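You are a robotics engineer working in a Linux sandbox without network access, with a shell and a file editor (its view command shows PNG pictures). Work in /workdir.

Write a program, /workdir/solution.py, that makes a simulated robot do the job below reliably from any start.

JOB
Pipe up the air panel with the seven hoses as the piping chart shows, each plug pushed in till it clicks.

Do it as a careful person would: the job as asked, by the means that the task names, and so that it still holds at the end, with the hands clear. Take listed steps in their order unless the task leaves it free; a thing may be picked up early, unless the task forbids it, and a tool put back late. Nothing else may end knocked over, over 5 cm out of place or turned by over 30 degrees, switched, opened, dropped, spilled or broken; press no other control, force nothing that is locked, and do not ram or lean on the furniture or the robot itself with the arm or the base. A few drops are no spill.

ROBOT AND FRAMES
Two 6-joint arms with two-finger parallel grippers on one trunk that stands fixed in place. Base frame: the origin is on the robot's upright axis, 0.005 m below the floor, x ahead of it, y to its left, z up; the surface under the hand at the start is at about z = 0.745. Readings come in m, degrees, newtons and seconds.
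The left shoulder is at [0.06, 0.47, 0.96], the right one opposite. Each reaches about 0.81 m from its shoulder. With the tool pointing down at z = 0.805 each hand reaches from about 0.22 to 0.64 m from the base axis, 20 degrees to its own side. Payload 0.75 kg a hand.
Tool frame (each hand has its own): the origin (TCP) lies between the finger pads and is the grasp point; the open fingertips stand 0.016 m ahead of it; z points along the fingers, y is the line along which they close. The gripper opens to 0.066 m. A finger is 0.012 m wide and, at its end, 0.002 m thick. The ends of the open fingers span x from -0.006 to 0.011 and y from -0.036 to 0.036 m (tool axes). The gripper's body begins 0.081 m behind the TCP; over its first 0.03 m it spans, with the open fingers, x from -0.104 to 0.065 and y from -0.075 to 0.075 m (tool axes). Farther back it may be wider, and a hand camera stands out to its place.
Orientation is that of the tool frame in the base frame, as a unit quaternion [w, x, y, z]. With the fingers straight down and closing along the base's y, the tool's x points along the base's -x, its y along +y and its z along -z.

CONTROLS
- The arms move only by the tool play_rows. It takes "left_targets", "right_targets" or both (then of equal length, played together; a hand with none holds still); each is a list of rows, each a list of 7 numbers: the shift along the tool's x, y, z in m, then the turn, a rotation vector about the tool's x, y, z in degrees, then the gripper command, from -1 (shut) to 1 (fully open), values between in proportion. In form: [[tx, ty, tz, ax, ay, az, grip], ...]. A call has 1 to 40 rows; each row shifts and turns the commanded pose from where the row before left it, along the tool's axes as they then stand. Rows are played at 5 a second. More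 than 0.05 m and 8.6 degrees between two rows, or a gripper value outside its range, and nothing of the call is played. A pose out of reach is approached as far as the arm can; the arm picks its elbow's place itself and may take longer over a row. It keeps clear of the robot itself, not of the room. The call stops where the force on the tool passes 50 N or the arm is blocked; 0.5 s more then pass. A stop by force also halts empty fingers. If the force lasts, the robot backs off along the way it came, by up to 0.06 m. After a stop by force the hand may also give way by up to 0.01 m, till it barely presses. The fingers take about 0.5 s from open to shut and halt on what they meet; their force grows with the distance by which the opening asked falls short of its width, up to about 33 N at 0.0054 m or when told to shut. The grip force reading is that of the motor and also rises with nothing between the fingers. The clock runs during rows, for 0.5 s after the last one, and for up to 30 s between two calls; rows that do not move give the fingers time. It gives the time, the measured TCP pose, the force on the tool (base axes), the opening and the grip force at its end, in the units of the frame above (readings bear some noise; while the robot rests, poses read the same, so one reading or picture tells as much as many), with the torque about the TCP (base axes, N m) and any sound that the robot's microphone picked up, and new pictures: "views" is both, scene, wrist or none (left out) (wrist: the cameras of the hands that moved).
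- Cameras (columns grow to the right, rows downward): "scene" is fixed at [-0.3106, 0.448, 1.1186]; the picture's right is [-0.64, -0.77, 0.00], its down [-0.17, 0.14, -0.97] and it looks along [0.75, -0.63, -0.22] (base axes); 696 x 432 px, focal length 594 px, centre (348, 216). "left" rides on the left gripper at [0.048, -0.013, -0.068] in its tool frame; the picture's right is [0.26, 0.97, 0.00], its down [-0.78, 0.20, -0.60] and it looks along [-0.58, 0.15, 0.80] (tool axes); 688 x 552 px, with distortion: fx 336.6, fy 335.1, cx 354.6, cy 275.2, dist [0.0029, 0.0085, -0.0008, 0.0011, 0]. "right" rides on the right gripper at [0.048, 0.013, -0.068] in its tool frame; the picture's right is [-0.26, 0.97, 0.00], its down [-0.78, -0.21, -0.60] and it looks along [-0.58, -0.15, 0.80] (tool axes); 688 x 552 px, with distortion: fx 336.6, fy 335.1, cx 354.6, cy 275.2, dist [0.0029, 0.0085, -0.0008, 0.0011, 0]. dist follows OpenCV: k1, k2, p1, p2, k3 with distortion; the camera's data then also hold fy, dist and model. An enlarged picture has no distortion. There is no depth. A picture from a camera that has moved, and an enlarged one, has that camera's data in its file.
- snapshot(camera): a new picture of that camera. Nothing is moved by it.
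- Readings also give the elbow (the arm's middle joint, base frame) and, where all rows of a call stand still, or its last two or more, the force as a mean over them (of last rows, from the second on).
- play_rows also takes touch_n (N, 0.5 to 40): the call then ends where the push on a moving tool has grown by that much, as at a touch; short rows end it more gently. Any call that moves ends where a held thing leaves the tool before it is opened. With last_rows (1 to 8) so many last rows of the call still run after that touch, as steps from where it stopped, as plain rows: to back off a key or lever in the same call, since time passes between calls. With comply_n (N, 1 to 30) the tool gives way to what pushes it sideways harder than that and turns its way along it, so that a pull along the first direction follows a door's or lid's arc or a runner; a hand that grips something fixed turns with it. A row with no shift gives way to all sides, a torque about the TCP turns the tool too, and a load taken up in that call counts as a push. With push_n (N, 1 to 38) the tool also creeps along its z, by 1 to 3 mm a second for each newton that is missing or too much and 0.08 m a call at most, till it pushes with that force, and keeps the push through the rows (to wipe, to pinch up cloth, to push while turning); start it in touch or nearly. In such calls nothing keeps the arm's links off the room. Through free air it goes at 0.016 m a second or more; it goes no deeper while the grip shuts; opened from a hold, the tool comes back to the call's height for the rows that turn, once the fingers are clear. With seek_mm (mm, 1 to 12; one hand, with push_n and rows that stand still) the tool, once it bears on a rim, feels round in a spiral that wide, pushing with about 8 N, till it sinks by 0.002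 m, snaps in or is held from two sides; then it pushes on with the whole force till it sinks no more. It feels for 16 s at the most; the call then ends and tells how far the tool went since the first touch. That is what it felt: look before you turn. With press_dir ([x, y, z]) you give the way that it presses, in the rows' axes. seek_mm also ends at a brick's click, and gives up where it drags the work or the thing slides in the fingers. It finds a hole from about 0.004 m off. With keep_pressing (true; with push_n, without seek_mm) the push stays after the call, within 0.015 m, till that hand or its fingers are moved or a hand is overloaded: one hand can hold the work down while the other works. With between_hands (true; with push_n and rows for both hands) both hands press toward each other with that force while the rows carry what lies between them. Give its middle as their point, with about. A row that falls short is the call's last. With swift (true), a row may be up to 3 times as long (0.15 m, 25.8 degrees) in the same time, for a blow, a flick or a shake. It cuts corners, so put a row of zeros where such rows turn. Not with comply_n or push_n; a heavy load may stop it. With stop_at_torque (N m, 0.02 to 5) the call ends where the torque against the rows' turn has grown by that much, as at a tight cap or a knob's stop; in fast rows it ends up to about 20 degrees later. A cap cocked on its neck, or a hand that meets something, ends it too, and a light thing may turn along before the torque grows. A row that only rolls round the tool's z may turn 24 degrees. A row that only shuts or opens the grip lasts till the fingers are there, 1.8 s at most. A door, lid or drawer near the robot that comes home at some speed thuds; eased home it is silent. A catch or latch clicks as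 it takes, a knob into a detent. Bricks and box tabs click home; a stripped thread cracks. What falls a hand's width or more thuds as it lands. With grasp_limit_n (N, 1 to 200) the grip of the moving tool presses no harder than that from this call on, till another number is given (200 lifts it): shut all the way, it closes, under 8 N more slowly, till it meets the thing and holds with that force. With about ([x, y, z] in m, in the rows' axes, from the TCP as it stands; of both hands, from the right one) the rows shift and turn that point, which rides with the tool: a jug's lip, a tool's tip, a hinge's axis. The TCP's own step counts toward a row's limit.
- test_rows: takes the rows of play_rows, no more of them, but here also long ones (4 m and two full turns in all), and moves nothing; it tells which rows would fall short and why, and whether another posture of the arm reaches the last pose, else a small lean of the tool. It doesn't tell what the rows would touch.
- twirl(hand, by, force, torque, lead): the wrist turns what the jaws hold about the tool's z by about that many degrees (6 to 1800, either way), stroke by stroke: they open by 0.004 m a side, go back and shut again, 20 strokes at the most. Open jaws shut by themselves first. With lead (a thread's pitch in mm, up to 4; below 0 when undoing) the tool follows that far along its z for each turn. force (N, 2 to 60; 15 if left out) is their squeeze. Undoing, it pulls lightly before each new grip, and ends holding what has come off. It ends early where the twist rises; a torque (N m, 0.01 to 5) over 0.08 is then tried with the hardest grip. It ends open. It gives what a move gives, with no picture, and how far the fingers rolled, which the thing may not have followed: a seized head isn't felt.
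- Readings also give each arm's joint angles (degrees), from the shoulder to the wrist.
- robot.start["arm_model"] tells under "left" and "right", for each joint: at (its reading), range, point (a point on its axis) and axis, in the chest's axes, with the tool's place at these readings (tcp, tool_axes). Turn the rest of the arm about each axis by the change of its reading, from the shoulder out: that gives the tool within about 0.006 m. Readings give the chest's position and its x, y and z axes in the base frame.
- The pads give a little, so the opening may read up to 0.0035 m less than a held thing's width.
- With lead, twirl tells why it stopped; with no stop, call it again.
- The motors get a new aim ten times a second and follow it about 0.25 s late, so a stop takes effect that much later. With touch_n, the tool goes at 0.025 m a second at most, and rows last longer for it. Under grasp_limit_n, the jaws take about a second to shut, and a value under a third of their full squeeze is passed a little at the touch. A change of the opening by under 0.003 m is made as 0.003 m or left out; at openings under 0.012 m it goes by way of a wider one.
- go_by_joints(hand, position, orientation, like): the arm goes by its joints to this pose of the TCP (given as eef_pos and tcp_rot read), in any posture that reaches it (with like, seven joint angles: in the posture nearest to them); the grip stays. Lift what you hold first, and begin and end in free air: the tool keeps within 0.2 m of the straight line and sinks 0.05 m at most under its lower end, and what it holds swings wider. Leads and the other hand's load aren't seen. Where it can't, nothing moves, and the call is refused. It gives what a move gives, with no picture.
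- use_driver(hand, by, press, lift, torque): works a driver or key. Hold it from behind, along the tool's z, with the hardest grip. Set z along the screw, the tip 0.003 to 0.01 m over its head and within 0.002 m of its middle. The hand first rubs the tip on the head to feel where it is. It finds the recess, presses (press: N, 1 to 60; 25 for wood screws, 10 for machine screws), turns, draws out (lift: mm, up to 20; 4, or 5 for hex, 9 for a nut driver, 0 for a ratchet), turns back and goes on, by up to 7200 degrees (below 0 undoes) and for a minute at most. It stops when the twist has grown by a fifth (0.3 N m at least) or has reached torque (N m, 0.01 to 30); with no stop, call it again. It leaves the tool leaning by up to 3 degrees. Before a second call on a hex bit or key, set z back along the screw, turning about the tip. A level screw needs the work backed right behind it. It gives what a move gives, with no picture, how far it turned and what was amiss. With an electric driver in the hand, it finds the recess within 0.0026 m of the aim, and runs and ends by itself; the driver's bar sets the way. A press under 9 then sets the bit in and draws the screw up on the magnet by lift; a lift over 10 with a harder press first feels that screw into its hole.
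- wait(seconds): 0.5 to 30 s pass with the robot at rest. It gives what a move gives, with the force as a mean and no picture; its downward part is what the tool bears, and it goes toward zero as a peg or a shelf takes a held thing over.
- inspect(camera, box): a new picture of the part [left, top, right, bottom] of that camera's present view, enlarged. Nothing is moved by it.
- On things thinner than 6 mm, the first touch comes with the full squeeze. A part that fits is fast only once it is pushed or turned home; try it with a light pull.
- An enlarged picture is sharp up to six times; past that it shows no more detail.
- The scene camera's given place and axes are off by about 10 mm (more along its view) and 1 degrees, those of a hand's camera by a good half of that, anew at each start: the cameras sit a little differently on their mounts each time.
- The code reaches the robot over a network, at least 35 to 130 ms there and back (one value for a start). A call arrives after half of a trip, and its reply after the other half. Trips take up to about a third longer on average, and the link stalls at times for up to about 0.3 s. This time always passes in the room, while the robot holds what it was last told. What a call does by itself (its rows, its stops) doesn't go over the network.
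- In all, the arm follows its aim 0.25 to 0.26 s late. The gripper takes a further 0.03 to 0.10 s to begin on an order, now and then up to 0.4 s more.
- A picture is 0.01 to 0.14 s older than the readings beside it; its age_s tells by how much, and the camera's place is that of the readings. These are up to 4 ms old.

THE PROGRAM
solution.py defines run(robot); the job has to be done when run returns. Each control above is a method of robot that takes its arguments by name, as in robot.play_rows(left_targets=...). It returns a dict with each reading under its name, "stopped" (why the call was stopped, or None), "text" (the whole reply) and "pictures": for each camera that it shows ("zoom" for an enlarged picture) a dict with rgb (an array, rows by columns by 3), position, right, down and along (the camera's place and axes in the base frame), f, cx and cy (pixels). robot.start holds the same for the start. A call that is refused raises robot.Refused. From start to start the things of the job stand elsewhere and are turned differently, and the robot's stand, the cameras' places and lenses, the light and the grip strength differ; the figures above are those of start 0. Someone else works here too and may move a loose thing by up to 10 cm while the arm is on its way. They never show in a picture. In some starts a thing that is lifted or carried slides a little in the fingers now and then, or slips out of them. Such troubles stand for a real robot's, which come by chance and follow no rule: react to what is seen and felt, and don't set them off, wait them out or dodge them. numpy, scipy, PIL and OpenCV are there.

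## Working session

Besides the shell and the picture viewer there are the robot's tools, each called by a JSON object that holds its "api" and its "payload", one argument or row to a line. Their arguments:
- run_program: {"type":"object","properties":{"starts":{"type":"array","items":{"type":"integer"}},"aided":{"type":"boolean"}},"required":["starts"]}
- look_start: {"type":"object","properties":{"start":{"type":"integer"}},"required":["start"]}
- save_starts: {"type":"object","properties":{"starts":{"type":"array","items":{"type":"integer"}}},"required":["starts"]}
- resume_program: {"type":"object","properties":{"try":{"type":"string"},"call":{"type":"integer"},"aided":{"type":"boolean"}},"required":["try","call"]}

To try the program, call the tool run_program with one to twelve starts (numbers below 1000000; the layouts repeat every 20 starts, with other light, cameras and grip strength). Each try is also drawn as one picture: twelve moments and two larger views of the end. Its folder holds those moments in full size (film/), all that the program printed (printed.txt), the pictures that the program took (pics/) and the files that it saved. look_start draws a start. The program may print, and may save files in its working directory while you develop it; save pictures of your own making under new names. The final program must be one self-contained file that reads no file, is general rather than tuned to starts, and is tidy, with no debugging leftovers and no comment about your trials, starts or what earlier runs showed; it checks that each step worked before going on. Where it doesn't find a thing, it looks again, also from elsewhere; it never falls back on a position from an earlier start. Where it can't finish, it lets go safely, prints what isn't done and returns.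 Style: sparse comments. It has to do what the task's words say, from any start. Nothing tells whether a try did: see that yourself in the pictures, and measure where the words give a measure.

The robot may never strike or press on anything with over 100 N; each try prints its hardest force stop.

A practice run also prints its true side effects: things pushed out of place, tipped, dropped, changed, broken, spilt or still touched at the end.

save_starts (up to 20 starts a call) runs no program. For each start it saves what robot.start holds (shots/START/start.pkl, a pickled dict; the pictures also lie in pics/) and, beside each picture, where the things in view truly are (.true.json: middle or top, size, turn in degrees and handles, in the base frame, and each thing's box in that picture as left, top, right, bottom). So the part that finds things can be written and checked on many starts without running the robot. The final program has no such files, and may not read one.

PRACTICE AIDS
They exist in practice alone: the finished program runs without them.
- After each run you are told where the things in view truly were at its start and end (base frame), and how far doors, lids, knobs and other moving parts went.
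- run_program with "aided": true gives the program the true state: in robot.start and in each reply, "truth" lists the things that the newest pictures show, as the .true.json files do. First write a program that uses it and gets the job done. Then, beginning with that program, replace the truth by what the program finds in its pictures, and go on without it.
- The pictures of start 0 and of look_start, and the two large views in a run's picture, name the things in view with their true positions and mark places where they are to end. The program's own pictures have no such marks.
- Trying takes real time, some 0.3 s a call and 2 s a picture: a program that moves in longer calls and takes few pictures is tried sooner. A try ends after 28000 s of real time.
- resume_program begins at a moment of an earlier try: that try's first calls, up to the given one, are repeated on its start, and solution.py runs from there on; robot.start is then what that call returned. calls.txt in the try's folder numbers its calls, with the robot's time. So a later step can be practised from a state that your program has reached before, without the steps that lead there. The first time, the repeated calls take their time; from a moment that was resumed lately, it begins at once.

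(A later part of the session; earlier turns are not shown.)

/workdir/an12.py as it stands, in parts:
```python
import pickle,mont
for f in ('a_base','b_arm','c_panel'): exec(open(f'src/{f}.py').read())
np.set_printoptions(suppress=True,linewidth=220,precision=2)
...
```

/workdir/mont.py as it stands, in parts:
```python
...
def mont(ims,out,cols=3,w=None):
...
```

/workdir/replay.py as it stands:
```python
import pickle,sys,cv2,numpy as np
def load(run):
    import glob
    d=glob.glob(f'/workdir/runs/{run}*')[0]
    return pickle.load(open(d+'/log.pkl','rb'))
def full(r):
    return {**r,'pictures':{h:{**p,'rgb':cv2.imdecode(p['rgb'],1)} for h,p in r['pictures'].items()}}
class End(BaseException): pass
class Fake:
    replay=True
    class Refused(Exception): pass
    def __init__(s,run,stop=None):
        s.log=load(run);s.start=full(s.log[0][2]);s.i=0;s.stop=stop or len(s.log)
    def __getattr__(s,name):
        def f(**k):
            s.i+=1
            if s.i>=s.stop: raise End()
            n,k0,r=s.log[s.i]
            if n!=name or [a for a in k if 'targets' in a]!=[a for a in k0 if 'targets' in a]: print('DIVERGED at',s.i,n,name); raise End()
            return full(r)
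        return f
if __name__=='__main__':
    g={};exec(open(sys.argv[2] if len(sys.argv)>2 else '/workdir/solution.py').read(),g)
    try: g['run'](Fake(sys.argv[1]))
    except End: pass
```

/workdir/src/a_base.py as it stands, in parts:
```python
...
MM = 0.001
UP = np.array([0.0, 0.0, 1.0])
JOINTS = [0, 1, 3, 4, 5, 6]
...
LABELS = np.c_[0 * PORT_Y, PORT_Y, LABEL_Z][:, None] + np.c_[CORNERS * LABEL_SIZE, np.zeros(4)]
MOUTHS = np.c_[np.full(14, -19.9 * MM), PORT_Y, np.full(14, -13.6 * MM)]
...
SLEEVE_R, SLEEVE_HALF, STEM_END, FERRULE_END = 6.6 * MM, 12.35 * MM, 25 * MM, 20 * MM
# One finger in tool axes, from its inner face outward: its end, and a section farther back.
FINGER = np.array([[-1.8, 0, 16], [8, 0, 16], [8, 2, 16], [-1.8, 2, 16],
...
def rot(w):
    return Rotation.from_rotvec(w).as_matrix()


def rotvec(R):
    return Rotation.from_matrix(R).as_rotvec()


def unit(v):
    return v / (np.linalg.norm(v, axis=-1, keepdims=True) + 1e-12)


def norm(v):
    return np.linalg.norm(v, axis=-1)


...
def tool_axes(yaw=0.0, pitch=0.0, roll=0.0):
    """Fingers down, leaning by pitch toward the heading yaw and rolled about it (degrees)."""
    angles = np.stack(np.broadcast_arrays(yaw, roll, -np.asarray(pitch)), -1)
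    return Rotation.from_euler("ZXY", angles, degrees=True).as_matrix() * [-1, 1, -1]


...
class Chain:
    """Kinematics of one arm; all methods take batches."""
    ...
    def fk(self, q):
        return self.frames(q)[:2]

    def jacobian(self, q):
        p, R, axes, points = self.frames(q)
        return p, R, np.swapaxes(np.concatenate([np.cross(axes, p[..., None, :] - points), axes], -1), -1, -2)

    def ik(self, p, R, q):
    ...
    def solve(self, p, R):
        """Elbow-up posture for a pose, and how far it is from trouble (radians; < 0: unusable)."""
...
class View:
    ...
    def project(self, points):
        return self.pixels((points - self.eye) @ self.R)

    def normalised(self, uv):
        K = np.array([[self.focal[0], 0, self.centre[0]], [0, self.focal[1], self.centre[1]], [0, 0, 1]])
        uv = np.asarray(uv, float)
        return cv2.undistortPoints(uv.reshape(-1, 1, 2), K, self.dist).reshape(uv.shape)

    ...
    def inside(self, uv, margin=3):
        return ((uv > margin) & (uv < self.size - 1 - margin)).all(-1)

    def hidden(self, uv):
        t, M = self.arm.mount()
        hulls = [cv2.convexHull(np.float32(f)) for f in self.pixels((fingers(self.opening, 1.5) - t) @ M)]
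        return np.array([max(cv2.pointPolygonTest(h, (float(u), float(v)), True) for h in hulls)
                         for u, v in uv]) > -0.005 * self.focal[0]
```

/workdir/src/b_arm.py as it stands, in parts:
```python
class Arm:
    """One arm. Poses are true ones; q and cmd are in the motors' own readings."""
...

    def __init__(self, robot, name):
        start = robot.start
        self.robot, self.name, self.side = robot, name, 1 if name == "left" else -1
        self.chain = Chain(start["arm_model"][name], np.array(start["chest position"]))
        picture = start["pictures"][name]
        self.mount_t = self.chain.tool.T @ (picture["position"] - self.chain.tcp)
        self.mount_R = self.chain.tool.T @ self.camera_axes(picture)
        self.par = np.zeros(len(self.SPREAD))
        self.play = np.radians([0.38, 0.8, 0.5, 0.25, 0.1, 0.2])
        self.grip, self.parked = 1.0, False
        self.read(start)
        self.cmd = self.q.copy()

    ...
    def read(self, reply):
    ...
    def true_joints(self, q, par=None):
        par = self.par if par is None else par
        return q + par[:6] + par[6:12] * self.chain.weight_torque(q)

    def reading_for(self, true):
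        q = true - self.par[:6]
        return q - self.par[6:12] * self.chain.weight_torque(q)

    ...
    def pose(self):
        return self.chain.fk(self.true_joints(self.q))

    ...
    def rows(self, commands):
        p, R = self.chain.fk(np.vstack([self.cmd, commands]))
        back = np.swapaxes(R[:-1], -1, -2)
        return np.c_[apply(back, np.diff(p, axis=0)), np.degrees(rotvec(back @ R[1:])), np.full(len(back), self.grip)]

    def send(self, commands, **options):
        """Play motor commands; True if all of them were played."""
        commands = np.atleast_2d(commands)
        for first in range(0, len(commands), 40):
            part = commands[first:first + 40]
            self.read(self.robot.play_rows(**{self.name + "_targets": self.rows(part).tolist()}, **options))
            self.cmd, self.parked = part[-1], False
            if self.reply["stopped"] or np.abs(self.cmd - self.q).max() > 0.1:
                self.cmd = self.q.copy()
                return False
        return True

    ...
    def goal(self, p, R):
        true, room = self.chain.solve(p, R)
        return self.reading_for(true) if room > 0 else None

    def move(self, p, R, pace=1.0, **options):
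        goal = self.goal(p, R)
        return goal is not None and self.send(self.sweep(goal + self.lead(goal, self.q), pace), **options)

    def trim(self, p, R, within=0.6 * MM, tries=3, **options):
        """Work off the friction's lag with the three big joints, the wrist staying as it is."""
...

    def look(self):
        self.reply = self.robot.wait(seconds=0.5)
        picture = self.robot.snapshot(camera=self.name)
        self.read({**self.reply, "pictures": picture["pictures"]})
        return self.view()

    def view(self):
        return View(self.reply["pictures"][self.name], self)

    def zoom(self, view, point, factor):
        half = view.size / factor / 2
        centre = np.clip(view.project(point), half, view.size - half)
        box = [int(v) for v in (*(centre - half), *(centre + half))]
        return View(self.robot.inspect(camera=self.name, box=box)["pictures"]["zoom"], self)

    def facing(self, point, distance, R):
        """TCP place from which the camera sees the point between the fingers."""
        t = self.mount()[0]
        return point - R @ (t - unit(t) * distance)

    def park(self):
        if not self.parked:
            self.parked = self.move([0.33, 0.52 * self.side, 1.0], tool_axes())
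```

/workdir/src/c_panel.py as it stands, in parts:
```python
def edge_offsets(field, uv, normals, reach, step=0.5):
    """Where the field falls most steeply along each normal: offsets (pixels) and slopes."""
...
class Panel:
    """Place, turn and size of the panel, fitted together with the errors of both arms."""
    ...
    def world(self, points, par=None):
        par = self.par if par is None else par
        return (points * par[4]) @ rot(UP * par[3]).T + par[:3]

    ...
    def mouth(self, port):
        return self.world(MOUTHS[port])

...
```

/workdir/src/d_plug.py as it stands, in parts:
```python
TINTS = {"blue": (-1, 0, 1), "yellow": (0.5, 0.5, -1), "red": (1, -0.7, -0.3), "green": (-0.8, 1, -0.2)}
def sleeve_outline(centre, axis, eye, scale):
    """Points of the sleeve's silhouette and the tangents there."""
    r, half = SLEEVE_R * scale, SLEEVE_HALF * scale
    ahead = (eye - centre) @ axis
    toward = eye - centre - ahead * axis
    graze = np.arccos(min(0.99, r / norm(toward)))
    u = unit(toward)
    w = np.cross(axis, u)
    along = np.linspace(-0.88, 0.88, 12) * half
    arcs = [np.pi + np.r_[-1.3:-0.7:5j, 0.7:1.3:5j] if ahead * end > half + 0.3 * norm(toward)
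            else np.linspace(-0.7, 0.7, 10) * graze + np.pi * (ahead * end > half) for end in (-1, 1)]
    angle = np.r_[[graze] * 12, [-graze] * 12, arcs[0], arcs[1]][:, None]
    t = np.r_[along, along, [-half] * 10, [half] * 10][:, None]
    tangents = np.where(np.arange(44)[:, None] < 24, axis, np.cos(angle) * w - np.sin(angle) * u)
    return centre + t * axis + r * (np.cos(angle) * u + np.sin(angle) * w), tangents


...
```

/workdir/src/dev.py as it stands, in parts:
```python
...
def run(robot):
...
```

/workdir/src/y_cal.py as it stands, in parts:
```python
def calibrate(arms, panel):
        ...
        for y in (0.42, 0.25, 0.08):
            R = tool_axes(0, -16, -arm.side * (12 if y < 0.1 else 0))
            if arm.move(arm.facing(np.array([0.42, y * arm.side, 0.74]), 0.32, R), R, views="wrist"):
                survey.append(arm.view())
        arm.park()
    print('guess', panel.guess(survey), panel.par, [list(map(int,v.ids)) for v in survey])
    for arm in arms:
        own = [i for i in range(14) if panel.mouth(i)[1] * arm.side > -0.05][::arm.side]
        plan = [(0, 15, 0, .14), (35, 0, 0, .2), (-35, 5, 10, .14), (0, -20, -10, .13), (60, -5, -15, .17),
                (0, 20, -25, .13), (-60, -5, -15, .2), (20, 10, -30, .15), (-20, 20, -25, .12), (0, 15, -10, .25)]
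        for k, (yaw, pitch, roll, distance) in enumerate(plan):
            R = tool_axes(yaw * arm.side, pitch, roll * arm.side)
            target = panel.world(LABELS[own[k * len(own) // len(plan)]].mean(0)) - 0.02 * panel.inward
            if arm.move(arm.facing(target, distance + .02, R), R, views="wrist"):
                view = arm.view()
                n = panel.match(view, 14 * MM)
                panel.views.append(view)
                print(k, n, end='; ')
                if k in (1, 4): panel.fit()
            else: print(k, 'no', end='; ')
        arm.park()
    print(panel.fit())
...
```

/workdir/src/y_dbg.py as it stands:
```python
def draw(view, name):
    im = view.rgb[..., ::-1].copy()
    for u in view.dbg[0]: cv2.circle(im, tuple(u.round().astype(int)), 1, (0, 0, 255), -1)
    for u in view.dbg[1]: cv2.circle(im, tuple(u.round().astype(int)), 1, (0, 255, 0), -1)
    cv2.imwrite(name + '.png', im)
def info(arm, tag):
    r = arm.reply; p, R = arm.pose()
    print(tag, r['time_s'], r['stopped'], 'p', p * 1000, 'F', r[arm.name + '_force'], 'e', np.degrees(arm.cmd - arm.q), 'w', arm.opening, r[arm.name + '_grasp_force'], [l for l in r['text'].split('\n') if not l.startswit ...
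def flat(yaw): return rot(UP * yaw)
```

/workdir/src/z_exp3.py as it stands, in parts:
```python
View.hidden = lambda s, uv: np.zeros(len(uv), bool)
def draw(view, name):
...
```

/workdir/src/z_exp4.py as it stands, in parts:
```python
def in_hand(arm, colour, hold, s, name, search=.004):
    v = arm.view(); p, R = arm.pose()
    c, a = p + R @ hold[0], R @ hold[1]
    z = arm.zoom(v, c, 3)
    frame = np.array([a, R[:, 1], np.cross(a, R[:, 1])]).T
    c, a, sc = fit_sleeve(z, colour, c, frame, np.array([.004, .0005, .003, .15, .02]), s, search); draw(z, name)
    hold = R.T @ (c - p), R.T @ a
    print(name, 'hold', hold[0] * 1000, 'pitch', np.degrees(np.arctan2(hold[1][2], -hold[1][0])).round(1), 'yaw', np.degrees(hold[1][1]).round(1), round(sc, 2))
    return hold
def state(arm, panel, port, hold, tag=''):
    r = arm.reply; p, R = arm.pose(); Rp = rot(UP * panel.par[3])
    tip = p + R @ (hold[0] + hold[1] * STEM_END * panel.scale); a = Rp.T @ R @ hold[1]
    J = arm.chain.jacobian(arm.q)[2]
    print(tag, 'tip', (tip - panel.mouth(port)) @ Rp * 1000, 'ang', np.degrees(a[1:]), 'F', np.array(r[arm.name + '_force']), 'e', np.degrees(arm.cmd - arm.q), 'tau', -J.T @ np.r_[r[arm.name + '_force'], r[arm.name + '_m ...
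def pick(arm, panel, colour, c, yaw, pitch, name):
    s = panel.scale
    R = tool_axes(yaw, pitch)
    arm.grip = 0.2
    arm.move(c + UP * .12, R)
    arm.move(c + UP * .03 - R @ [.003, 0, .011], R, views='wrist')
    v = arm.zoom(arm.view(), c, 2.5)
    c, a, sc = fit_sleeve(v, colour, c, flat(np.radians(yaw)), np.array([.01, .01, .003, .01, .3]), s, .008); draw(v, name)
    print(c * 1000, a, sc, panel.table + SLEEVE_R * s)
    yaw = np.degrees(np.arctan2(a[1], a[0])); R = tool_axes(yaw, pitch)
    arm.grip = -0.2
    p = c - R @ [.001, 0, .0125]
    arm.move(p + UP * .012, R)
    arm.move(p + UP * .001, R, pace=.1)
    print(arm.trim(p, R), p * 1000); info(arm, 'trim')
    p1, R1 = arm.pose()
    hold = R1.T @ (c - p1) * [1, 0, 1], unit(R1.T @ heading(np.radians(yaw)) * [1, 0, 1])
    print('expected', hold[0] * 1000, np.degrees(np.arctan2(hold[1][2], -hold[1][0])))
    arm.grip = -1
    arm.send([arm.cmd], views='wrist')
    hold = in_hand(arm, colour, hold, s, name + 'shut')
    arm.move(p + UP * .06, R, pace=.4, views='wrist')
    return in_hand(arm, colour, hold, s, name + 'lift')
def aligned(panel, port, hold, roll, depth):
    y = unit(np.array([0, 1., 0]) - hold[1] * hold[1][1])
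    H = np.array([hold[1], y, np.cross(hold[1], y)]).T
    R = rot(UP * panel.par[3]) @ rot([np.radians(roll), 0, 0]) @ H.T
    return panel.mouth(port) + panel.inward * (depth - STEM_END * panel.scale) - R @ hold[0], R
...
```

View /workdir/tmp/b.png

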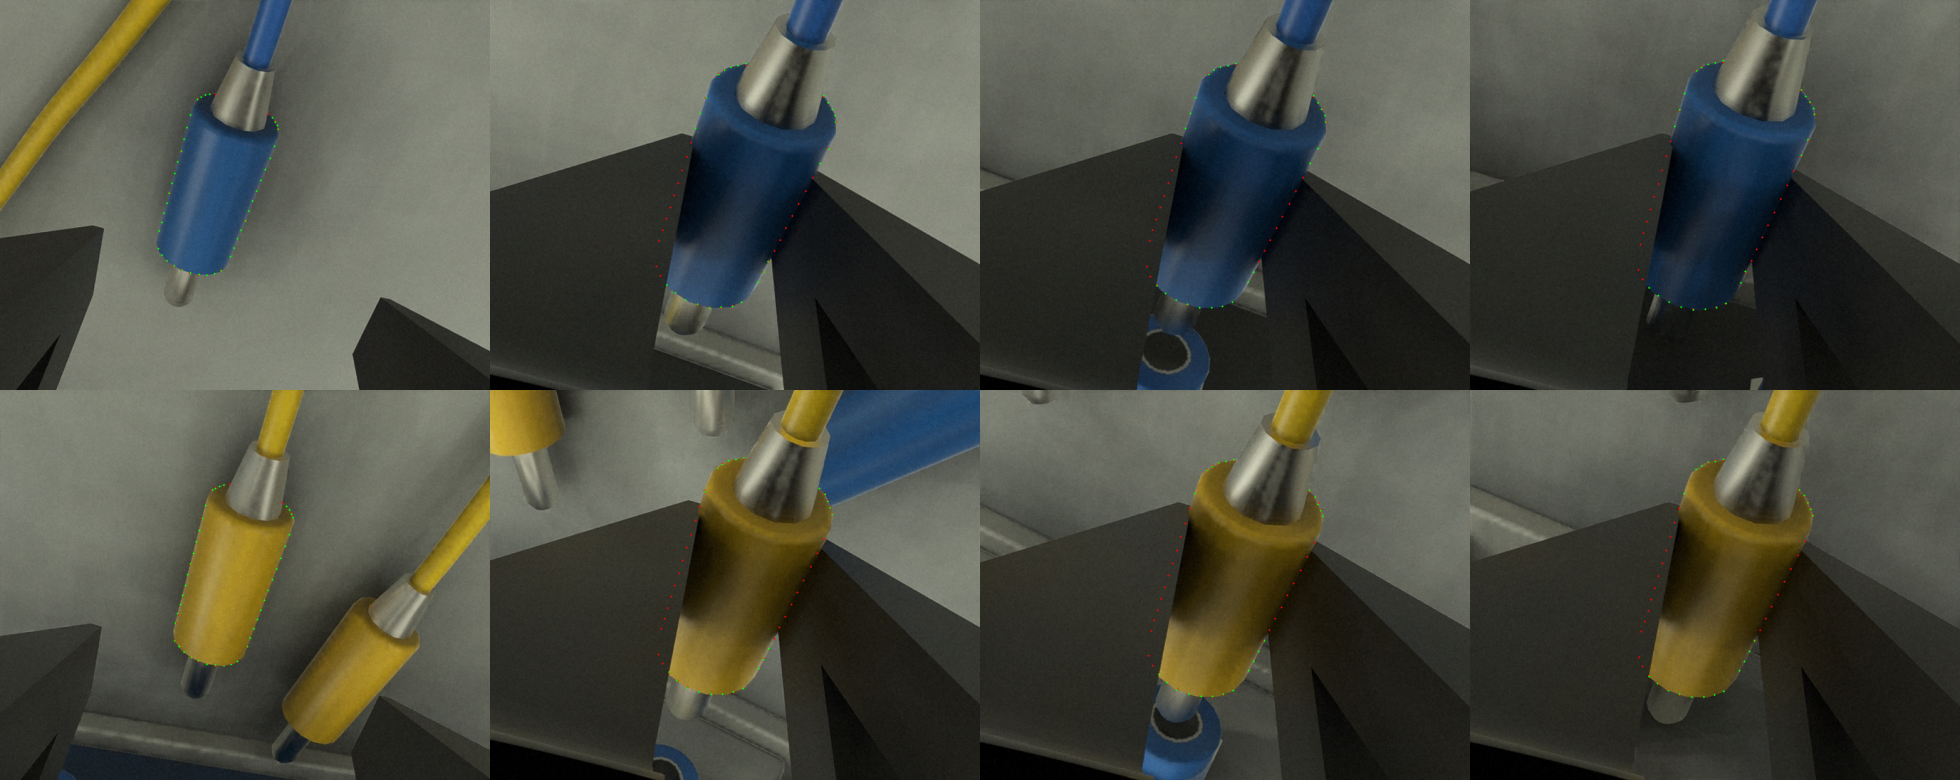

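```bash
cd /workdir && cat > an13.py <<'E'
import replay,numpy as np
exec(open('src/a_base.py').read())
np.set_printoptions(suppress=True,linewidth=220,precision=2)
def series(run,h='left'):
    log=replay.load(run);st=log[0][2]
    c=Chain(st['arm_model'][h],np.array(st['chest position']))
    p,R=c.fk(c.at);D=[]
    for i,(n,k,r) in enumerate(log):
        if h+'_targets' not in k: continue
        for row in k[h+'_targets']: p=p+R@row[:3];R=R@rot(np.radians(row[3:6]))
        q=np.radians(r[h+'_joint angles'])[JOINTS];qc=c.ik(p,R,q)[0];J=c.jacobian(q)[2]
        D.append((np.degrees(qc-q),-J.T@np.r_[r[h+'_force'],r[h+'_moment']],np.degrees(q),np.degrees(qc)))
    return np.array(D)
if __name__=='__main__':
    D=series('007')[1:169]
    for j in range(6):
        A=np.c_[D[:,0],np.ones(len(D))];co=np.linalg.lstsq(A,D[:,1,j],rcond=None)[0];print(j,co,np.std(D[:,1,j]-A@co).round(2),np.std(D[:,1,j]).round(2))
    for j in (0,1,2): print(D[28*j:28*j+28,0,j],'\n',D[28*j:28*j+28,1,j],'\n',D[28*j:28*j+28,1,4])
    D=series('009')
    for d in D[-32:-18]: print(d[3],d[2],d[1])
E
python an13.py
```

```text
0 [0.42 0.08 0.09 0.16 0.04 0.27 0.05] 0.26 0.28
1 [ 0.09  0.6   0.78  0.03  0.76 -0.    0.12] 0.27 0.43
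2 [ 0.3  -0.25  1.45  0.28  1.84  0.08  0.35] 0.29 0.59
3 [ 0.14 -0.01 -0.05  0.12  0.    0.12  0.04] 0.08 0.08
4 [ 0.18 -0.36  0.76  0.16  1.    0.05  0.19] 0.15 0.37
5 [ 0.03 -0.03 -0.05  0.09  0.01  0.07  0.03] 0.03 0.04
[-0.12  0.08  0.28  0.48  0.38  0.48  0.48  0.28  0.08 -0.12 -0.22 -0.22 -0.22 -0.22 -0.22 -0.42 -0.42 -0.42 -0.42 -0.32 -0.32 -0.12  0.08  0.28  0.38  0.38  0.38  0.48] 
 [ 0.15 -0.44 -0.14 -0.21  0.06  0.38  0.29 -0.08  0.3  -0.33 -0.18 -0.35 -0.22 -0.32  0.2   0.1   0.09 -0.15 -0.16 -0.5  -0.29  0.07  0.34  0.13  0.09  0.07 -0.31  0.39] 
 [0.71 0.74 0.37 0.26 0.84 0.49 0.45 0.24 0.4  0.34 0.6  0.46 0.46 0.44 0.67 0.28 0.75 0.59 0.13 0.4  0.22 0.59 0.46 0.63 0.34 0.15 0.17 0.36]
[-0.55 -0.25  0.05  0.35  0.45  0.55  0.45  0.15 -0.15 -0.45 -0.75 -1.05 -1.05 -0.95 -0.95 -0.95 -1.05 -0.95 -0.95 -0.95 -0.85 -0.55 -0.25  0.05  0.35  0.55  0.65  0.55] 
 [-0.33  0.26 -0.01  0.1   0.59  0.58  0.45 -0.08 -0.28  0.16 -0.38 -0.47 -0.65 -0.06 -0.19 -0.47 -0.63 -0.7  -0.38 -0.14 -0.12  0.06 -0.28  0.48  0.41  0.1   0.35  0.08] 
 [ 0.1   0.03  0.01 -0.03 -0.32  0.08 -0.15 -0.59  0.04  0.42  0.33  0.36  0.27  0.76  0.69  0.64  0.55  0.56  0.65  0.76  0.69  0.81  0.1   0.57 -0.12 -0.2   0.13 -0.13]
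[-0.03  0.07  0.37  0.17  0.17  0.17  0.37  0.07 -0.23 -0.53 -0.83 -0.73 -0.63 -0.73 -0.73 -0.73 -0.73 -0.73 -0.83 -0.83 -0.83 -0.53 -0.23  0.07  0.07 -0.03  0.17  0.27] 
 [ 0.15  0.84  0.7   0.9   0.56  0.52  0.33 -0.33 -0.06 -0.78 -0.35 -1.22 -1.36 -1.34 -1.43 -1.25 -1.61 -1.15 -0.25 -1.03 -1.42  0.46  0.26  0.57  0.46  0.97  0.27  0.5 ] 
 [-0.03  0.28  0.34  0.45  0.3   0.22  0.07 -0.28 -0.09 -0.46 -0.36 -0.7  -0.81 -0.75 -0.78 -0.72 -0.85 -0.67 -0.09 -0.73 -0.79  0.16  0.11  0.22  0.24  0.39 -0.01  0.22]
[ 48.52  54.77  60.77 -14.63  56.17  52.26] [ 48.9  54.6  60.5 -14.1  57.   51.7] [ 0.15 -0.22 -1.37 -0.07 -1.06 -0.03]
[ 49.36  54.83  61.33 -14.63  56.17  52.26] [ 49.   54.6  60.5 -14.2  56.8  52. ] [ 0.    0.9   0.12  0.06 -0.27  0.01]
[ 49.4   54.82  61.84 -14.63  56.17  52.26] [ 49.1  54.7  60.5 -14.2  57.1  52. ] [ 0.27  0.5   0.21  0.06 -0.01 -0.03]
[ 49.4   54.82  61.84 -14.63  56.17  52.26] [ 49.2  54.7  60.6 -14.4  57.   52. ] [0.07 2.68 1.86 0.19 0.46 0.02]
[ 48.65  47.34  59.53 -13.21  63.09  50.12] [ 49.1  49.1  59.1 -12.9  63.8  50.3] [-0.12 -1.5  -0.76 -0.13 -0.   -0.04]
[51.88 51.66 64.93 -1.6  40.38 54.08] [51.7 51.5 63.6 -1.8 41.9 53.8] [-0.88  1.03  0.52 -0.09  0.06  0.06]
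[49.11 55.07 56.64  1.07 45.2  49.98] [49.6 55.2 55.9  1.2 46.4 50.6] [ 0.01 -0.77 -1.63 -0.   -1.08 -0.05]
[48.92 55.31 56.77  1.07 45.2  49.98] [49.4 55.4 55.9  1.  46.2 50.3] [ 0.43 -0.29 -1.18  0.1  -0.86 -0.01]
[48.9  53.85 57.01  1.07 45.2  49.98] [49.4 55.4 55.9  1.3 46.1 50.1] [0.08 0.02 1.1  0.05 0.87 0.03]
[48.89 53.74 57.33  1.07 45.2  49.98] [49.4 55.4 56.1  1.3 45.8 50.1] [ 0.07 -0.14  1.38 -0.01  1.17 -0.01]
[48.8  55.72 55.33  0.73 45.67 49.61] [49.2 55.6 55.1  1.2 46.4 49.9] [-0.11 -0.66 -1.59 -0.06 -1.09 -0.07]
[48.65 56.05 55.59  0.8  46.01 49.43] [49.1 56.  55.   1.2 46.9 49.7] [-0.2  -0.52 -1.4  -0.05 -0.98 -0.03]
[48.5  56.38 53.97  0.88 46.35 49.25] [49.1 56.6 53.3  1.1 47.9 49.7] [-0.83 -1.02 -2.46 -0.23 -1.72 -0.07]
[48.35 55.38 54.27  1.45 46.71 49.07] [49.1 56.6 53.4  1.4 47.7 49.7] [-0.68 -0.08  0.59 -0.17  0.47 -0.01]
```

```bash
cd /workdir && cat > src/z_exp5.py <<'E'
def resync(arm, p, R):
    q = arm.goal(p, R); p, R = arm.chain.fk(q)
    x, y, z, w = Rotation.from_matrix(R).as_quat()
    t = arm.reply['time_s']
    arm.read(arm.robot.go_by_joints(hand=arm.name, position=p.tolist(), orientation=[w, x, y, z]))
    arm.cmd = q
    print('sync', arm.reply['time_s'] - t, np.degrees(arm.cmd - arm.q), arm.reply['text'][:80].replace('\n', '|'))
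def main(robot):
    arms = [Arm(robot, 'left'), Arm(robot, 'right')]
    arms[1].park()
    arm = arms[0]; X = np.array([1., 0, 0])
    rng = np.random.default_rng(1)
    for p0, R in (([.50, .35, .86], tool_axes(0, 12, 0)), ([.53, .03, .86], tool_axes(0, 18, -25))):
        p0 = np.array(p0)
        resync(arm, p0 - X * .03, R)
        for variant in range(4):
            out = []
            for trial in range(3):
                p = p0 + rng.normal(size=3) * .003
                arm.move(p - X * .03, R)
                arm.move(p - X * .012, R, pace=.15)
                E = [np.degrees(arm.cmd - arm.q)]
                ps, Rs = arm.pose(); qs = arm.q.copy(); c0 = arm.cmd.copy(); res = []
                def at(d, wrist):
                    if wrist: return c0 + arm.chain.ik(ps + X * d, Rs, qs)[0] - qs
                    q = qs.copy()
                    for _ in range(3):
                        h, _, J = arm.chain.jacobian(q); q[:3] += np.linalg.solve(J[:3, :3], ps + X * d - h)
                    return c0 + q - qs
                for k in range(1, 4):
                    if variant < 2: arm.send([at(.004 * (k - .5), variant == 0), at(.004 * k, variant == 0)])
                    else: arm.send([at(.004 * (k - 1 + f), variant == 2) for f in np.linspace(0, 1, 9)[1:]])
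                    res.append((arm.pose()[0] - ps - X * .004 * k) * 1000); E.append(np.degrees(arm.cmd - arm.q))
                print(variant, np.round((ps - p + X * .012) * 1000, 1), *np.round(res, 1), E[0], E[-1])
E
cat src/a_base.py src/b_arm.py src/c_panel.py src/d_plug.py src/y_cal.py src/y_dbg.py src/z_exp5.py src/dev.py > solution.py
cat > an14.py <<'E'
import replay,mont
g=globals();exec(open('tmp/sol009.py').read())
ims=[]
oh=in_hand
def in_hand(arm,colour,hold,s,name,search=.004):
    g['ARM']=arm
    oz=arm.zoom;Z=[]
    arm.zoom=lambda *a:(Z.append(oz(*a)),Z[-1])[1]
    hold=oh(arm,colour,hold,s,'tmp/x',search);del arm.zoom
    if name.endswith(('front','near')):
        z=Z[0];im=cv2.resize((255*(z.rgb[...,::-1]/255)**.7).astype(np.uint8),None,fx=2,fy=2);panel=PAN[0];port=0 if colour=='blue' else 4
        t=np.linspace(0,6.28,40)
        for r in (.00325,.007):
            for u in z.project(panel.world(MOUTHS[port]+np.c_[0*t,np.cos(t),np.sin(t)]*r)): cv2.circle(im,tuple((u*2+.5).round().astype(int)),1,(0,0,255),-1)
        p,R=arm.pose();c=p+R@(hold[0]+hold[1]*(STEM_END-.0029)*s);u=z.project(c)
        cv2.circle(im,tuple((u*2+.5).round().astype(int)),int(2*.0029*s*z.focal[0]/((c-z.eye)@z.R[:,2])),(0,255,255),1)
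        ims.append(im[700:1100,350:750])
    return hold
PAN=[];oi=Panel.__init__
Panel.__init__=lambda s,a:(oi(s,a),PAN.append(s))[0]
import io,contextlib
with contextlib.redirect_stdout(io.StringIO()):
    try: run(replay.Fake('009'))
    except replay.End: pass
mont.mont(ims,'tmp/b.png',4)
E
cat src/a_base.py src/b_arm.py src/c_panel.py src/d_plug.py src/y_cal.py src/y_dbg.py src/z_exp4.py src/dev.py > tmp/sol009.py; python an14.py
```

```text
(no output)
```

{"api": "run_program", "payload": {
  "starts": [0]
}}

```text
start 0: the program ran to its end; ended at 192 s after 123 calls; force stops 0; side effects: none; picture: runs/010_start0/film.png
truly, at the start (base frame, m): blue hose middle [0.36, -0.168, 0.748]; blue plug middle [0.478, -0.146, 0.752], turned -102.0 degrees; blue plug middle [0.469, -0.238, 0.752], turned -118.0 degrees; blue hose middle [0.314, 0.054, 0.748]; blue plug middle [0.406, 0.137, 0.752], turned -82.0 degrees; blue plug middle [0.442, -0.013, 0.752], turned -110.0 degrees; yellow hose middle [0.392, 0.091, 0.748]; yellow plug middle [0.489, 0.085, 0.752], turned -104.0 degrees; yellow plug middle [0.473, 0.059, 0.752], turned -96.0 degrees; yellow hose middle [0.378, -0.426, 0.75]; yellow plug middle [0.477, -0.399, 0.752], turned -85.0 degrees; yellow plug middle [0.451, -0.426, 0.752], turned -79.0 degrees; yellow hose middle [0.361, -0.089, 0.748]; yellow plug middle [0.43, -0.04, 0.752], turned -76.0 degrees; yellow plug middle [0.459, -0.069, 0.752], turned -68.0 degrees; red hose middle [0.33, -0.517, 0.748]
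truly, at the end (base frame, m): blue hose middle [0.36, -0.168, 0.748]; blue plug middle [0.478, -0.146, 0.752], turned -102.0 degrees; blue plug middle [0.469, -0.238, 0.752], turned -118.0 degrees; blue hose middle [0.314, 0.054, 0.748]; blue plug middle [0.406, 0.137, 0.752], turned -82.0 degrees; blue plug middle [0.442, -0.013, 0.752], turned -110.0 degrees; yellow hose middle [0.392, 0.091, 0.748]; yellow plug middle [0.489, 0.085, 0.752], turned -104.0 degrees; yellow plug middle [0.473, 0.059, 0.752], turned -96.0 degrees; yellow hose middle [0.378, -0.426, 0.75]; yellow plug middle [0.477, -0.399, 0.752], turned -85.0 degrees; yellow plug middle [0.451, -0.426, 0.752], turned -79.0 degrees; yellow hose middle [0.361, -0.089, 0.748]; yellow plug middle [0.43, -0.04, 0.752], turned -76.0 degrees; yellow plug middle [0.459, -0.069, 0.752], turned -68.0 degrees; red hose middle [0.33, -0.517, 0.748]
.  -0.8] [-0.  -0.1 -0.3] [-0.8 -0.7 -0.6] [-0.14 -1.   -0.2  -0.19 -0.22  0.2 ] [-0.26 -1.03 -0.27 -0.19 -0.24  0.12]
3 [ -3.4   1.6 -13.5] [ 0.2 -0.   0.1] [ 0.3 -0.5  0.2] [ 0.7 -0.  -0.2] [-0.21 -0.83 -0.63 -0.06  0.18  0.04] [-0.13 -1.27  0.16 -0.36 -0.84  0.29]
3 [ -2.9   0.9 -13.5] [-0.5  0.3 -0.2] [-0.3  0.2 -0.2] [0.9 0.7 0.2] [-0.35 -0.92 -0.49  0.15  0.14 -0.22] [-0.1  -1.2   0.11 -0.32 -0.6   0.49]
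3 [ -2.1   2.1 -13.6] [-0.2  0.7 -0.4] [ 0.3  0.1 -0.7] [ 0.3  1.1 -0.1] [-0.15 -1.03 -0.31 -0.44  0.    0.27] [ 0.02 -1.18 -0.04 -0.54 -0.42  0.69]
sync 1.4000000000000057 [-0.26 -0.49 -1.16  0.29 -0.44  0.48] time_s: 98.2|left_eef_pos: [0.4924, 0.034, 0.8464]|left_tcp_rot: [0.142, -0.026,
0 [ -4.   3. -13.] [ 0.2 -0.1  0. ] [ 0.4  0.1 -0.1] [-0.3  0.4 -0.3] [-0.43 -0.52 -1.22  0.26  0.05 -0.19] [-0.42 -0.44 -1.41  0.28  0.13 -0.13]
0 [ -4.2   3.2 -13.3] [-0.2 -0.2 -0.8] [ 0.  -0.1 -0. ] [ 0.1  0.3 -0.1] [-0.41 -0.49 -1.33  0.17  0.12 -0.25] [-0.36 -0.48 -1.37  0.07  0.15 -0.19]
0 [ -3.8   2.5 -13.5] [-0.1 -0.1  0.4] [-0.1  0.4 -0.2] [ 0.5  0.3 -0.4] [-0.35 -0.69 -0.99 -0.21 -0.08 -0.09] [-0.31 -0.85 -0.71 -0.11 -0.35 -0.16]
1 [ -4.9   2.5 -13.3] [ 0.3 -0.2 -0.3] [ 0.1 -0.3 -0.8] [1.4 0.9 0. ] [-0.54 -0.42 -1.5   0.37  0.38 -0.41] [-0.3  -0.73 -0.79 -0.01 -0.43  0.02]
1 [ -4.3   2.4 -13.1] [ 0.  -0.6 -0.1] [-0.4 -0.  -1.4] [ 0.  -0.4 -1. ] [-0.45 -0.51 -1.29  0.11  0.23 -0.36] [-0.45 -0.84 -0.74  0.09 -0.35 -0.18]
1 [ -4.7   2.6 -13.9] [-0.8 -0.4 -0.2] [0.5 0.1 0.3] [ 0.3  0.1 -0.2] [-0.44 -0.55 -1.34 -0.03  0.22 -0.3 ] [-0.38 -0.8  -0.76 -0.11 -0.49 -0.15]
2 [ -4.    1.8 -13.3] [ 0.6  0.7 -0.4] [-0.1  0.3  0.2] [0.7 1.  0.2] [-0.55 -0.77 -0.74  0.5  -0.28 -0.68] [-0.42 -0.73 -0.78  0.4  -0.33 -0.65]
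2 [ -4.7   2.6 -12.1] [0.6 0.  0.1] [-0.  -0.8  0.6] [ 0.  -0.2  0.3] [-0.49 -0.43 -1.17  0.26 -0.14 -0.49] [-0.54 -0.43 -1.12  0.46 -0.17 -0.8 ]
2 [ -4.3   2.7 -11.9] [0.4 0.5 0. ] [0.5 0.6 0.9] [0.1 0.8 1. ] [-0.35 -0.49 -1.02 -0.22 -0.3   0.01] [-0.29 -0.3  -1.19 -0.24 -0.3   0.05]
3 [ -4.1   2.5 -10.1] [-0.1  0.7 -0. ] [ 0.1  0.9 -0. ] [ 0.2  1.2 -0.5] [-0.49 -0.25 -1.16  0.4  -0.05 -0.48] [-0.21 -0.49 -0.65 -0.36 -0.99  0.14]
3 [ -4.2   3.2 -10.4] [ 0.1  0.5 -0.1] [ 0.8  0.2 -0.3] [-0.2  0.1 -0.3] [-0.31 -0.24 -1.24 -0.25 -0.17 -0.02] [-0.32 -0.41 -0.85 -0.06 -0.74  0.2 ]
3 [ -3.7   2.5 -10.5] [0.9 1.2 0.9] [0.9 0.6 0.3] [ 0.9  1.1 -0.4] [-0.39 -0.39 -0.98  0.07 -0.2  -0.3 ] [-0.26 -0.58 -0.57  0.14 -0.77  0.08]
robot time 192.1 real 103 calls 124
```

View /workdir/tmp/b.png

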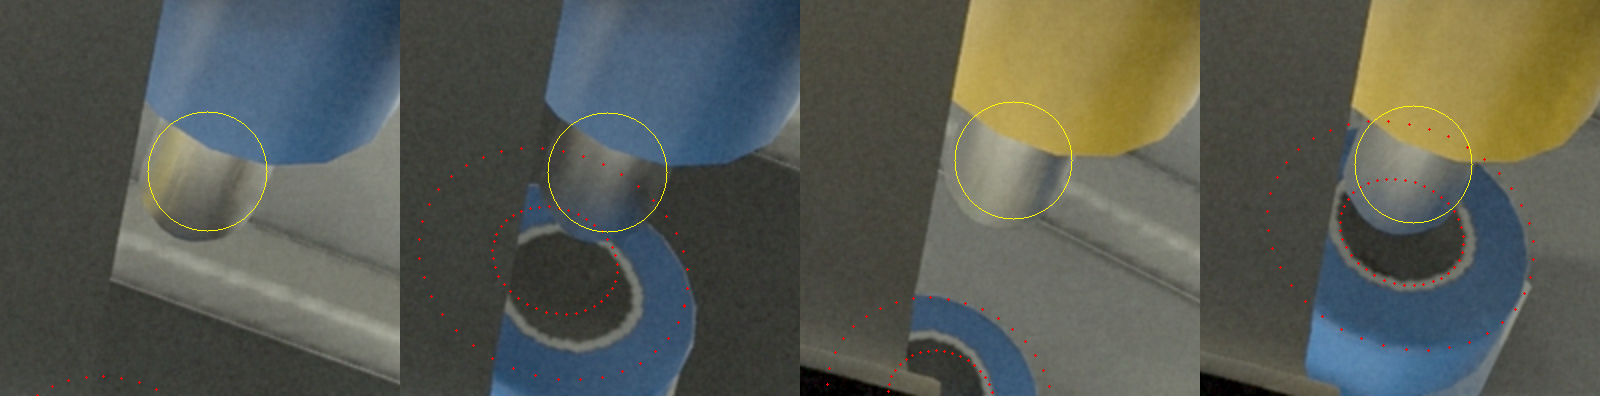

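```bash
cd /workdir && python - <<'E'
s=open('src/d_plug.py').read()
s=s.replace("r, half = SLEEVE_R * scale, SLEEVE_HALF * scale","r, half = (SLEEVE_R - BEVEL) * scale, (SLEEVE_HALF - BEVEL) * scale")
s=s.replace("""    return centre + t * axis + r * (np.cos(angle) * u + np.sin(angle) * w), tangents
""","""    points = centre + t * axis + r * (np.cos(angle) * u + np.sin(angle) * w)
    out = unit(np.cross(tangents, points - eye))
    return points + BEVEL * scale * out * np.sign((out * (points - centre)).sum(1))[:, None], tangents
""")
open('src/d_plug.py','w').write(s)
s=open('src/a_base.py').read()
s=s.replace("# One finger in","BEVEL, BORE_R = 0.8 * MM, 3.7 * MM\n# One finger in")
open('src/a_base.py','w').write(s)
E
cat > an15.py <<'E'
import replay,mont,io,contextlib,copy
g=globals()
S=[]
for r,e in (('008','z_exp3'),('009','z_exp4')):
    exec(''.join(open(f'src/{f}.py').read() for f in ('a_base','b_arm','c_panel','d_plug','y_cal','y_dbg',e,'dev')).replace("View.hidden = ","_h = "))
    draw=lambda *a:0
    of=fit_sleeve
    def fit_sleeve(*a):
        o=of(*a)
        if a[4][1]>.005: S.append((a,o))
        return o
    F=replay.Fake(r)
    if r=='008':
        ot=Arm.trim;Arm.trim=lambda s,p,R:ot(s,p,R,within=0)
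    with contextlib.redirect_stdout(io.StringIO()):
        try: run(F)
        except replay.End: pass
print(len(S))
for b,r,h in ((.01,6.6,12.35),(.5,6.6,12.35),(1,6.6,12.35),(1.5,6.6,12.35),(1,6.5,12.5),(1,6.5,12.35),(.8,6.5,12.25)):
    BEVEL,SLEEVE_R,SLEEVE_HALF=b*MM,r*MM,h*MM
    print(b,r,h,end=': ')
    for a,o in S:
        c,ax,sc=of(a[0],a[1],o[0],a[3],np.array([.01,.01,.01,.3,.3]),a[5],.002)
        v=a[0];print('z %.1f pitch %.1f el %.0f sc %.2f |'%(c[2]*1000,np.degrees(ax[2]),np.degrees(np.arccos(ax@unit(c-v.eye))),sc),end=' ')
    print()
E
python an15.py
```

```text
4
0.01 6.6 12.35: z 753.4 pitch -2.9 el 56 sc 0.93 | z 752.5 pitch -1.4 el 96 sc 0.95 | z 753.6 pitch -2.4 el 56 sc 0.95 | z 753.8 pitch -2.1 el 57 sc 0.91 | 
0.5 6.6 12.35: z 753.6 pitch 0.5 el 60 sc 0.95 | z 752.6 pitch -0.8 el 97 sc 0.98 | z 753.8 pitch 1.0 el 60 sc 0.95 | z 754.1 pitch 1.4 el 61 sc 0.93 | 
1 6.6 12.35: z 754.1 pitch 4.0 el 63 sc 0.95 | z 752.6 pitch 0.3 el 98 sc 1.00 | z 754.3 pitch 4.4 el 63 sc 0.93 | z 754.5 pitch 4.7 el 64 sc 0.89 | 
1.5 6.6 12.35: z 754.7 pitch 7.9 el 67 sc 0.73 | z 752.9 pitch 1.1 el 99 sc 0.95 | z 755.0 pitch 8.1 el 67 sc 0.70 | z 755.3 pitch 7.7 el 67 sc 0.66 | 
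1 6.5 12.5: z 754.9 pitch -0.3 el 59 sc 0.95 | z 753.0 pitch -1.9 el 96 sc 0.95 | z 755.2 pitch 0.3 el 59 sc 0.95 | z 755.4 pitch 0.8 el 60 sc 0.95 | 
1 6.5 12.35: z 755.1 pitch 2.0 el 61 sc 0.95 | z 754.0 pitch -1.9 el 96 sc 1.00 | z 755.3 pitch 2.5 el 62 sc 0.95 | z 755.6 pitch 2.8 el 62 sc 0.95 | 
0.8 6.5 12.25: z 755.1 pitch 1.7 el 61 sc 0.95 | z 754.2 pitch -1.4 el 96 sc 1.00 | z 755.3 pitch 2.3 el 61 sc 0.95 | z 755.6 pitch 2.5 el 62 sc 0.93 | 
```

```bash
cd /workdir && sed -i 's/BEVEL, BORE_R = 0.8 \* MM/BEVEL, BORE_R = 0.45 * MM/' src/a_base.py && python - <<'E'
s=open('src/b_arm.py').read()
a=s.index("    def send(");b=s.index("    def look(")
s=s[:a]+'''    def send(self, commands, learn=0.0, **options):
        """Play motor commands; True unless stopped. Rows are relative to a command that can't be
        read, so after free moves its estimate is drawn toward what the joints' lag implies."""
        commands = np.atleast_2d(commands)
        before = np.vstack([self.cmd, commands])
        for first in range(0, len(commands), 40):
            part = commands[first:first + 40]
            self.read(self.robot.play_rows(**{self.name + "_targets": self.rows(part).tolist()}, **options))
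            self.cmd, self.parked = part[-1], False
            if self.reply["stopped"]:
                self.cmd = self.q.copy()
                return False
        if learn:
            lag, last = self.cmd - self.q, before[-1] - before[max(0, len(before) - 5)]
            expected = np.where(np.abs(last) > 0.002, np.sign(last) * self.play, np.clip(lag, -self.play, self.play))
            gain = 1.0 if np.abs(expected - lag).max() > 0.03 else learn * np.array([1, 1, 1, 0.7, 0.7, 0.7])
            self.cmd = self.cmd + gain * (expected - lag)
        return True

    def sweep(self, command, pace=1.0, start=None):
        start = self.cmd if start is None else start
        p, R = self.chain.fk(np.linspace(start, command, 21))
        need = 20 * max(norm(np.diff(p, axis=0)).max() / 0.045,
                        norm(rotvec(np.swapaxes(R[:-1], -1, -2) @ R[1:])).max() / 0.14) / pace
        steps = np.r_[0.5, np.ones(max(0, int(np.ceil(need - 1.3)))), 0.6, 0.2] if need > 0.3 else np.ones(1)
        return start + (np.cumsum(steps) / steps.sum())[:, None] * (command - start)

    def goal(self, p, R):
        true, room = self.chain.solve(p, R)
        return self.reading_for(true) if room > -0.1 else None

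    def move(self, p, R, pace=1.0, **options):
        goal = self.goal(p, R)
        if goal is None:
            return False
        command = goal + self.play * np.clip((goal - self.q) / 0.002, -1, 1)
        return self.send(self.sweep(command, pace), learn=0.6, **options)

    def approach(self, p, R, way, run_up=7 * MM, within=0.6 * MM, tries=3, **options):
        """Come to a pose along a direction so that every joint ends on a known side of its friction."""
        goal, back = self.goal(p, R), self.goal(p - way * run_up, R)
        if goal is None or back is None:
            return np.inf
        sense = np.sign(goal - back + 1e-9)
        back = goal - sense * np.maximum(np.abs(goal - back), np.radians([0.25, 0.2, 0.25, 0.5, 0.5, 0.5]))
        self.lead = sense * self.play
        for _ in range(tries):
            first = self.sweep(back + self.play * np.sign(back - self.q), 0.5)
            last = self.lead + back + np.array([0, 0.35, 0.7, 0.9, 1])[:, None] * (goal - back)
            if not self.send(np.vstack([first, last]), learn=1.0, **options):
                return np.inf
            miss = self.pose()[0] - p
            error = max(norm(miss - way * (miss @ way)), abs(miss @ way) / 2)
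            if error < within:
                break
        return error

    def advance(self, shift, count=3, **options):
        """Go on from an approach by a shift, the joints keeping their lag."""
        p, R = self.chain.fk(self.q)
        path = self.chain.ik(p + np.linspace(0, 1, count + 1)[1:, None] * shift, R, np.tile(self.q, (count, 1)))[0]
        return self.send(path + self.cmd - self.q, **options)

    def bend(self, force, point):
        """How far the soft joints give under a force at a point."""
        p, _, J = self.chain.jacobian(self.true_joints(self.q))
        return J.T @ np.r_[force, np.cross(point - p, force)] / self.STIFFNESS

'''+s[b:]
s=s.replace("""
    def __init__(self, robot, name):""","""    STIFFNESS = np.array([95.0, 350, 350, 85, 115, 40])

    def __init__(self, robot, name):""")
s=s.replace("np.radians([0.38, 0.8, 0.5, 0.25, 0.1, 0.2])","np.radians([0.36, 0.8, 0.5, 0.25, 0.15, 0.25])")
open('src/b_arm.py','w').write(s)
s=open('src/d_plug.py').read()
s+='''

def fit_bore(view, mouth, inward, scale, covered):
    """Where the port's mouth is seen, from the inner edge of its blue ring; None if unsure."""
    field = -cv2.GaussianBlur(view.rgb.astype(np.float32) @ np.float32(TINTS["blue"]), (0, 0), 1.2)
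    angle = np.linspace(0, 2 * np.pi, 48, endpoint=False)[:, None]
    spokes = np.cos(angle) * np.cross(UP, inward) + np.sin(angle) * UP
    rim = view.project(mouth + spokes * BORE_R * scale)
    normals = unit(np.roll(rim, 1, 0) - np.roll(rim, -1, 0))[:, ::-1] * [1, -1]
    normals *= np.sign(((rim - rim.mean(0)) * normals).sum(1))[:, None]
    per_mm = MM * view.focal[0] / ((mouth - view.eye) @ view.R[:, 2])
    grid = np.arange(-3.5, 3.6, 0.25) * per_mm
    shifts = np.stack(np.meshgrid(grid, grid), -1).reshape(-1, 1, 2)
    inner, outer = (ndi.map_coordinates(field, np.moveaxis(rim + shifts + side * normals, -1, 0)[::-1], order=1,
                                        mode="nearest") for side in (-0.4 * per_mm, 0.4 * per_mm))
    shift = shifts[np.clip(inner - outer, -25, 25).sum(1).argmax(), 0]
    for reach in (5, 3):
        uv = rim + shift
        offsets, slope = edge_offsets(field, uv, normals, reach)
        good = (slope > max(1.5, 0.3 * np.percentile(slope, 80))) & ~view.hidden(uv) & ~covered(uv) & view.inside(uv)
        if good.sum() < 18:
            return None
        A = np.c_[normals, np.ones(48)][good]
        fit = least_squares(lambda d: np.r_[A @ d - offsets[good], d[2]], np.zeros(3), loss="cauchy", f_scale=0.7)
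        shift = shift + fit.x[:2]
    view.dbg = (rim + shift, (uv + offsets[:, None] * normals)[good]); print('bore', good.sum(), fit.x[2] / per_mm, (np.abs(fit.fun) < 1.2).sum())
    if (np.abs(fit.fun) < 1.2).sum() < 18:
        return None
    ray = unit(view.R @ np.r_[view.normalised(view.project(mouth) + shift), 1])
    return view.eye + ray * ((mouth - view.eye) @ ray)
'''
open('src/d_plug.py','w').write(s)
s=open('src/y_cal.py').read()
a=s.index("        plan = [");b=s.index("            if arm.move(arm.facing(target")
s=s[:a]+'''        plan = [(own[k * len(own) // 6], *v) for k, v in enumerate([(35, 0, 0, .2), (-35, 5, 10, .14), (0, -20, -10, .13), (50, 0, -15, .17), (-40, 5, -20, .2), (0, 15, -10, .25)])]
        plan += [(i, 0, 15, -np.clip((.33 - abs(panel.mouth(i)[1])) * 90, 0, 30), .135) for i in own[::-1]]
        for k, (i, yaw, pitch, roll, distance) in enumerate(plan):
            R = tool_axes(yaw * arm.side, pitch, roll * arm.side)
            target = panel.world(LABELS[i].mean(0)) - 0.02 * panel.inward
'''+s[b:].replace("distance + .02","distance")
open('src/y_cal.py','w').write(s)
s=open('src/z_exp4.py').read()
h=s[:s.index('def main')].replace("""    arm.move(p + UP * .012, R)
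    arm.move(p + UP * .001, R, pace=.1)
    print(arm.trim(p, R), p * 1000); info(arm, 'trim')
""","""    print(arm.approach(p + UP * .01, R, -UP, within=.001), arm.pose()[0] - p)
    arm.advance(p - arm.pose()[0]); print((arm.pose()[0] - p) * 1000)
""").replace("[.004, .0005, .003, .15, .02]","[.004, .0002, .002, .05, .005]").replace("def state(arm, panel, port, hold, tag=''):","def state(arm, panel, mouth, hold, tag=''):").replace("panel.mouth(port)","mouth").replace("def aligned(panel, port,","def aligned(panel, mouth,").replace("'tau', -J.T @ np.r_[r[arm.name + '_force'], r[arm.name + '_moment']], ","")
h=h.replace("    return hold\n","    arm.z = z\n    return hold\n",1)
open('src/y_pick.py','w').write(h)
E
cat > src/z_exp6.py <<'E'
def main(robot):
    arms = [Arm(robot, 'left'), Arm(robot, 'right')]
    panel = Panel(arms)
    calibrate(arms, panel)
    arm = arms[0]; s = panel.scale; n = panel.inward; Y = np.cross(UP, n)
    for colour, c, yaw, port in (('blue', [.406, .133], 8, 0), ('yellow', [.473, .054], -6, 4)):
        hold = pick(arm, panel, colour, np.r_[c, panel.table + SLEEVE_R * s], yaw, 15, colour)
        roll = -10 if port == 0 else -20; m = panel.mouth(port)
        arm.move(*aligned(panel, m, hold, roll, -.025), pace=.4)
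        print(arm.approach(*aligned(panel, m, hold, roll, -.009), n, within=.002, views='wrist'))
        hold = in_hand(arm, colour, hold, s, colour + 'front')
        m2 = fit_bore(arm.z, m, n, s, lambda uv: np.zeros(len(uv), bool)); draw(arm.z, colour + 'bore'); print('mouth', (m2 - m) * 1000); m = m2
        def tip(): p, R = arm.pose(); return p + R @ (hold[0] + hold[1] * STEM_END * s)
        for dy, dz in ([(-2.5, 0), (-1.5, 0), (1.5, 0), (2.5, 0), (0, -2.5), (0, -1.5), (0, 1.5), (0, 2.5)] if port == 0 else []) + [(0, 0)]:
            p, R = aligned(panel, m + (Y * dy + UP * dz) * MM, hold, roll, -.001)
            e = arm.approach(p, R, n, run_up=.006); a = tip() - m
            arm.advance(n * .007, 4)
            print((dy, dz), round(e * 1000, 1), np.array([a @ n, a @ Y, a @ UP]) * 1000, end=' '); state(arm, panel, m, hold)
            if (dy, dz) != (0, 0):
                q = arm.goal(*aligned(panel, m + (Y * dy + UP * dz) * MM, hold, roll, -.005)); arm.send(arm.sweep(q - arm.lead, .2))
        c0 = arm.cmd.copy(); q0 = arm.q.copy()
        for F in (0, 4, 8, 12, 16, 20, 25, 30):
            t = tip(); d = (t - m) @ n
            q = arm.goal(*aligned(panel, m + (t - m - n * d) * 0, hold, roll, min(.0135, d + .004)))
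            arm.send(arm.sweep(q + arm.lead + arm.bend(n * F, t), .2)); state(arm, panel, m, hold, F)
            if 'click' in arm.reply['text']: break
        arm.look(); in_hand(arm, colour, hold, s, colour + 'in', .003)
        q = arm.q.copy()
        arm.send(arm.sweep(q + arm.bend(-n * 3, tip()), .3)); state(arm, panel, m, hold, 'pull')
        arm.send(arm.sweep(arm.q, .3)); state(arm, panel, m, hold, 'relax')
        arm.grip = -0.3
        arm.send([arm.cmd])
        p, R = arm.pose()
        arm.move(p - R[:, 2] * .04, R, pace=.3, views='wrist')
        arm.grip = 1
        R = tool_axes(0, -20, -25)
        arm.move(arm.facing(m, .14, R), R, views='wrist'); arm.zoom(arm.view(), m, 3)
E
cat src/a_base.py src/b_arm.py src/c_panel.py src/d_plug.py src/y_cal.py src/y_dbg.py src/y_pick.py src/z_exp6.py src/dev.py > solution.py; python -c "exec(open('solution.py').read())"
```

```text
(no output)
```

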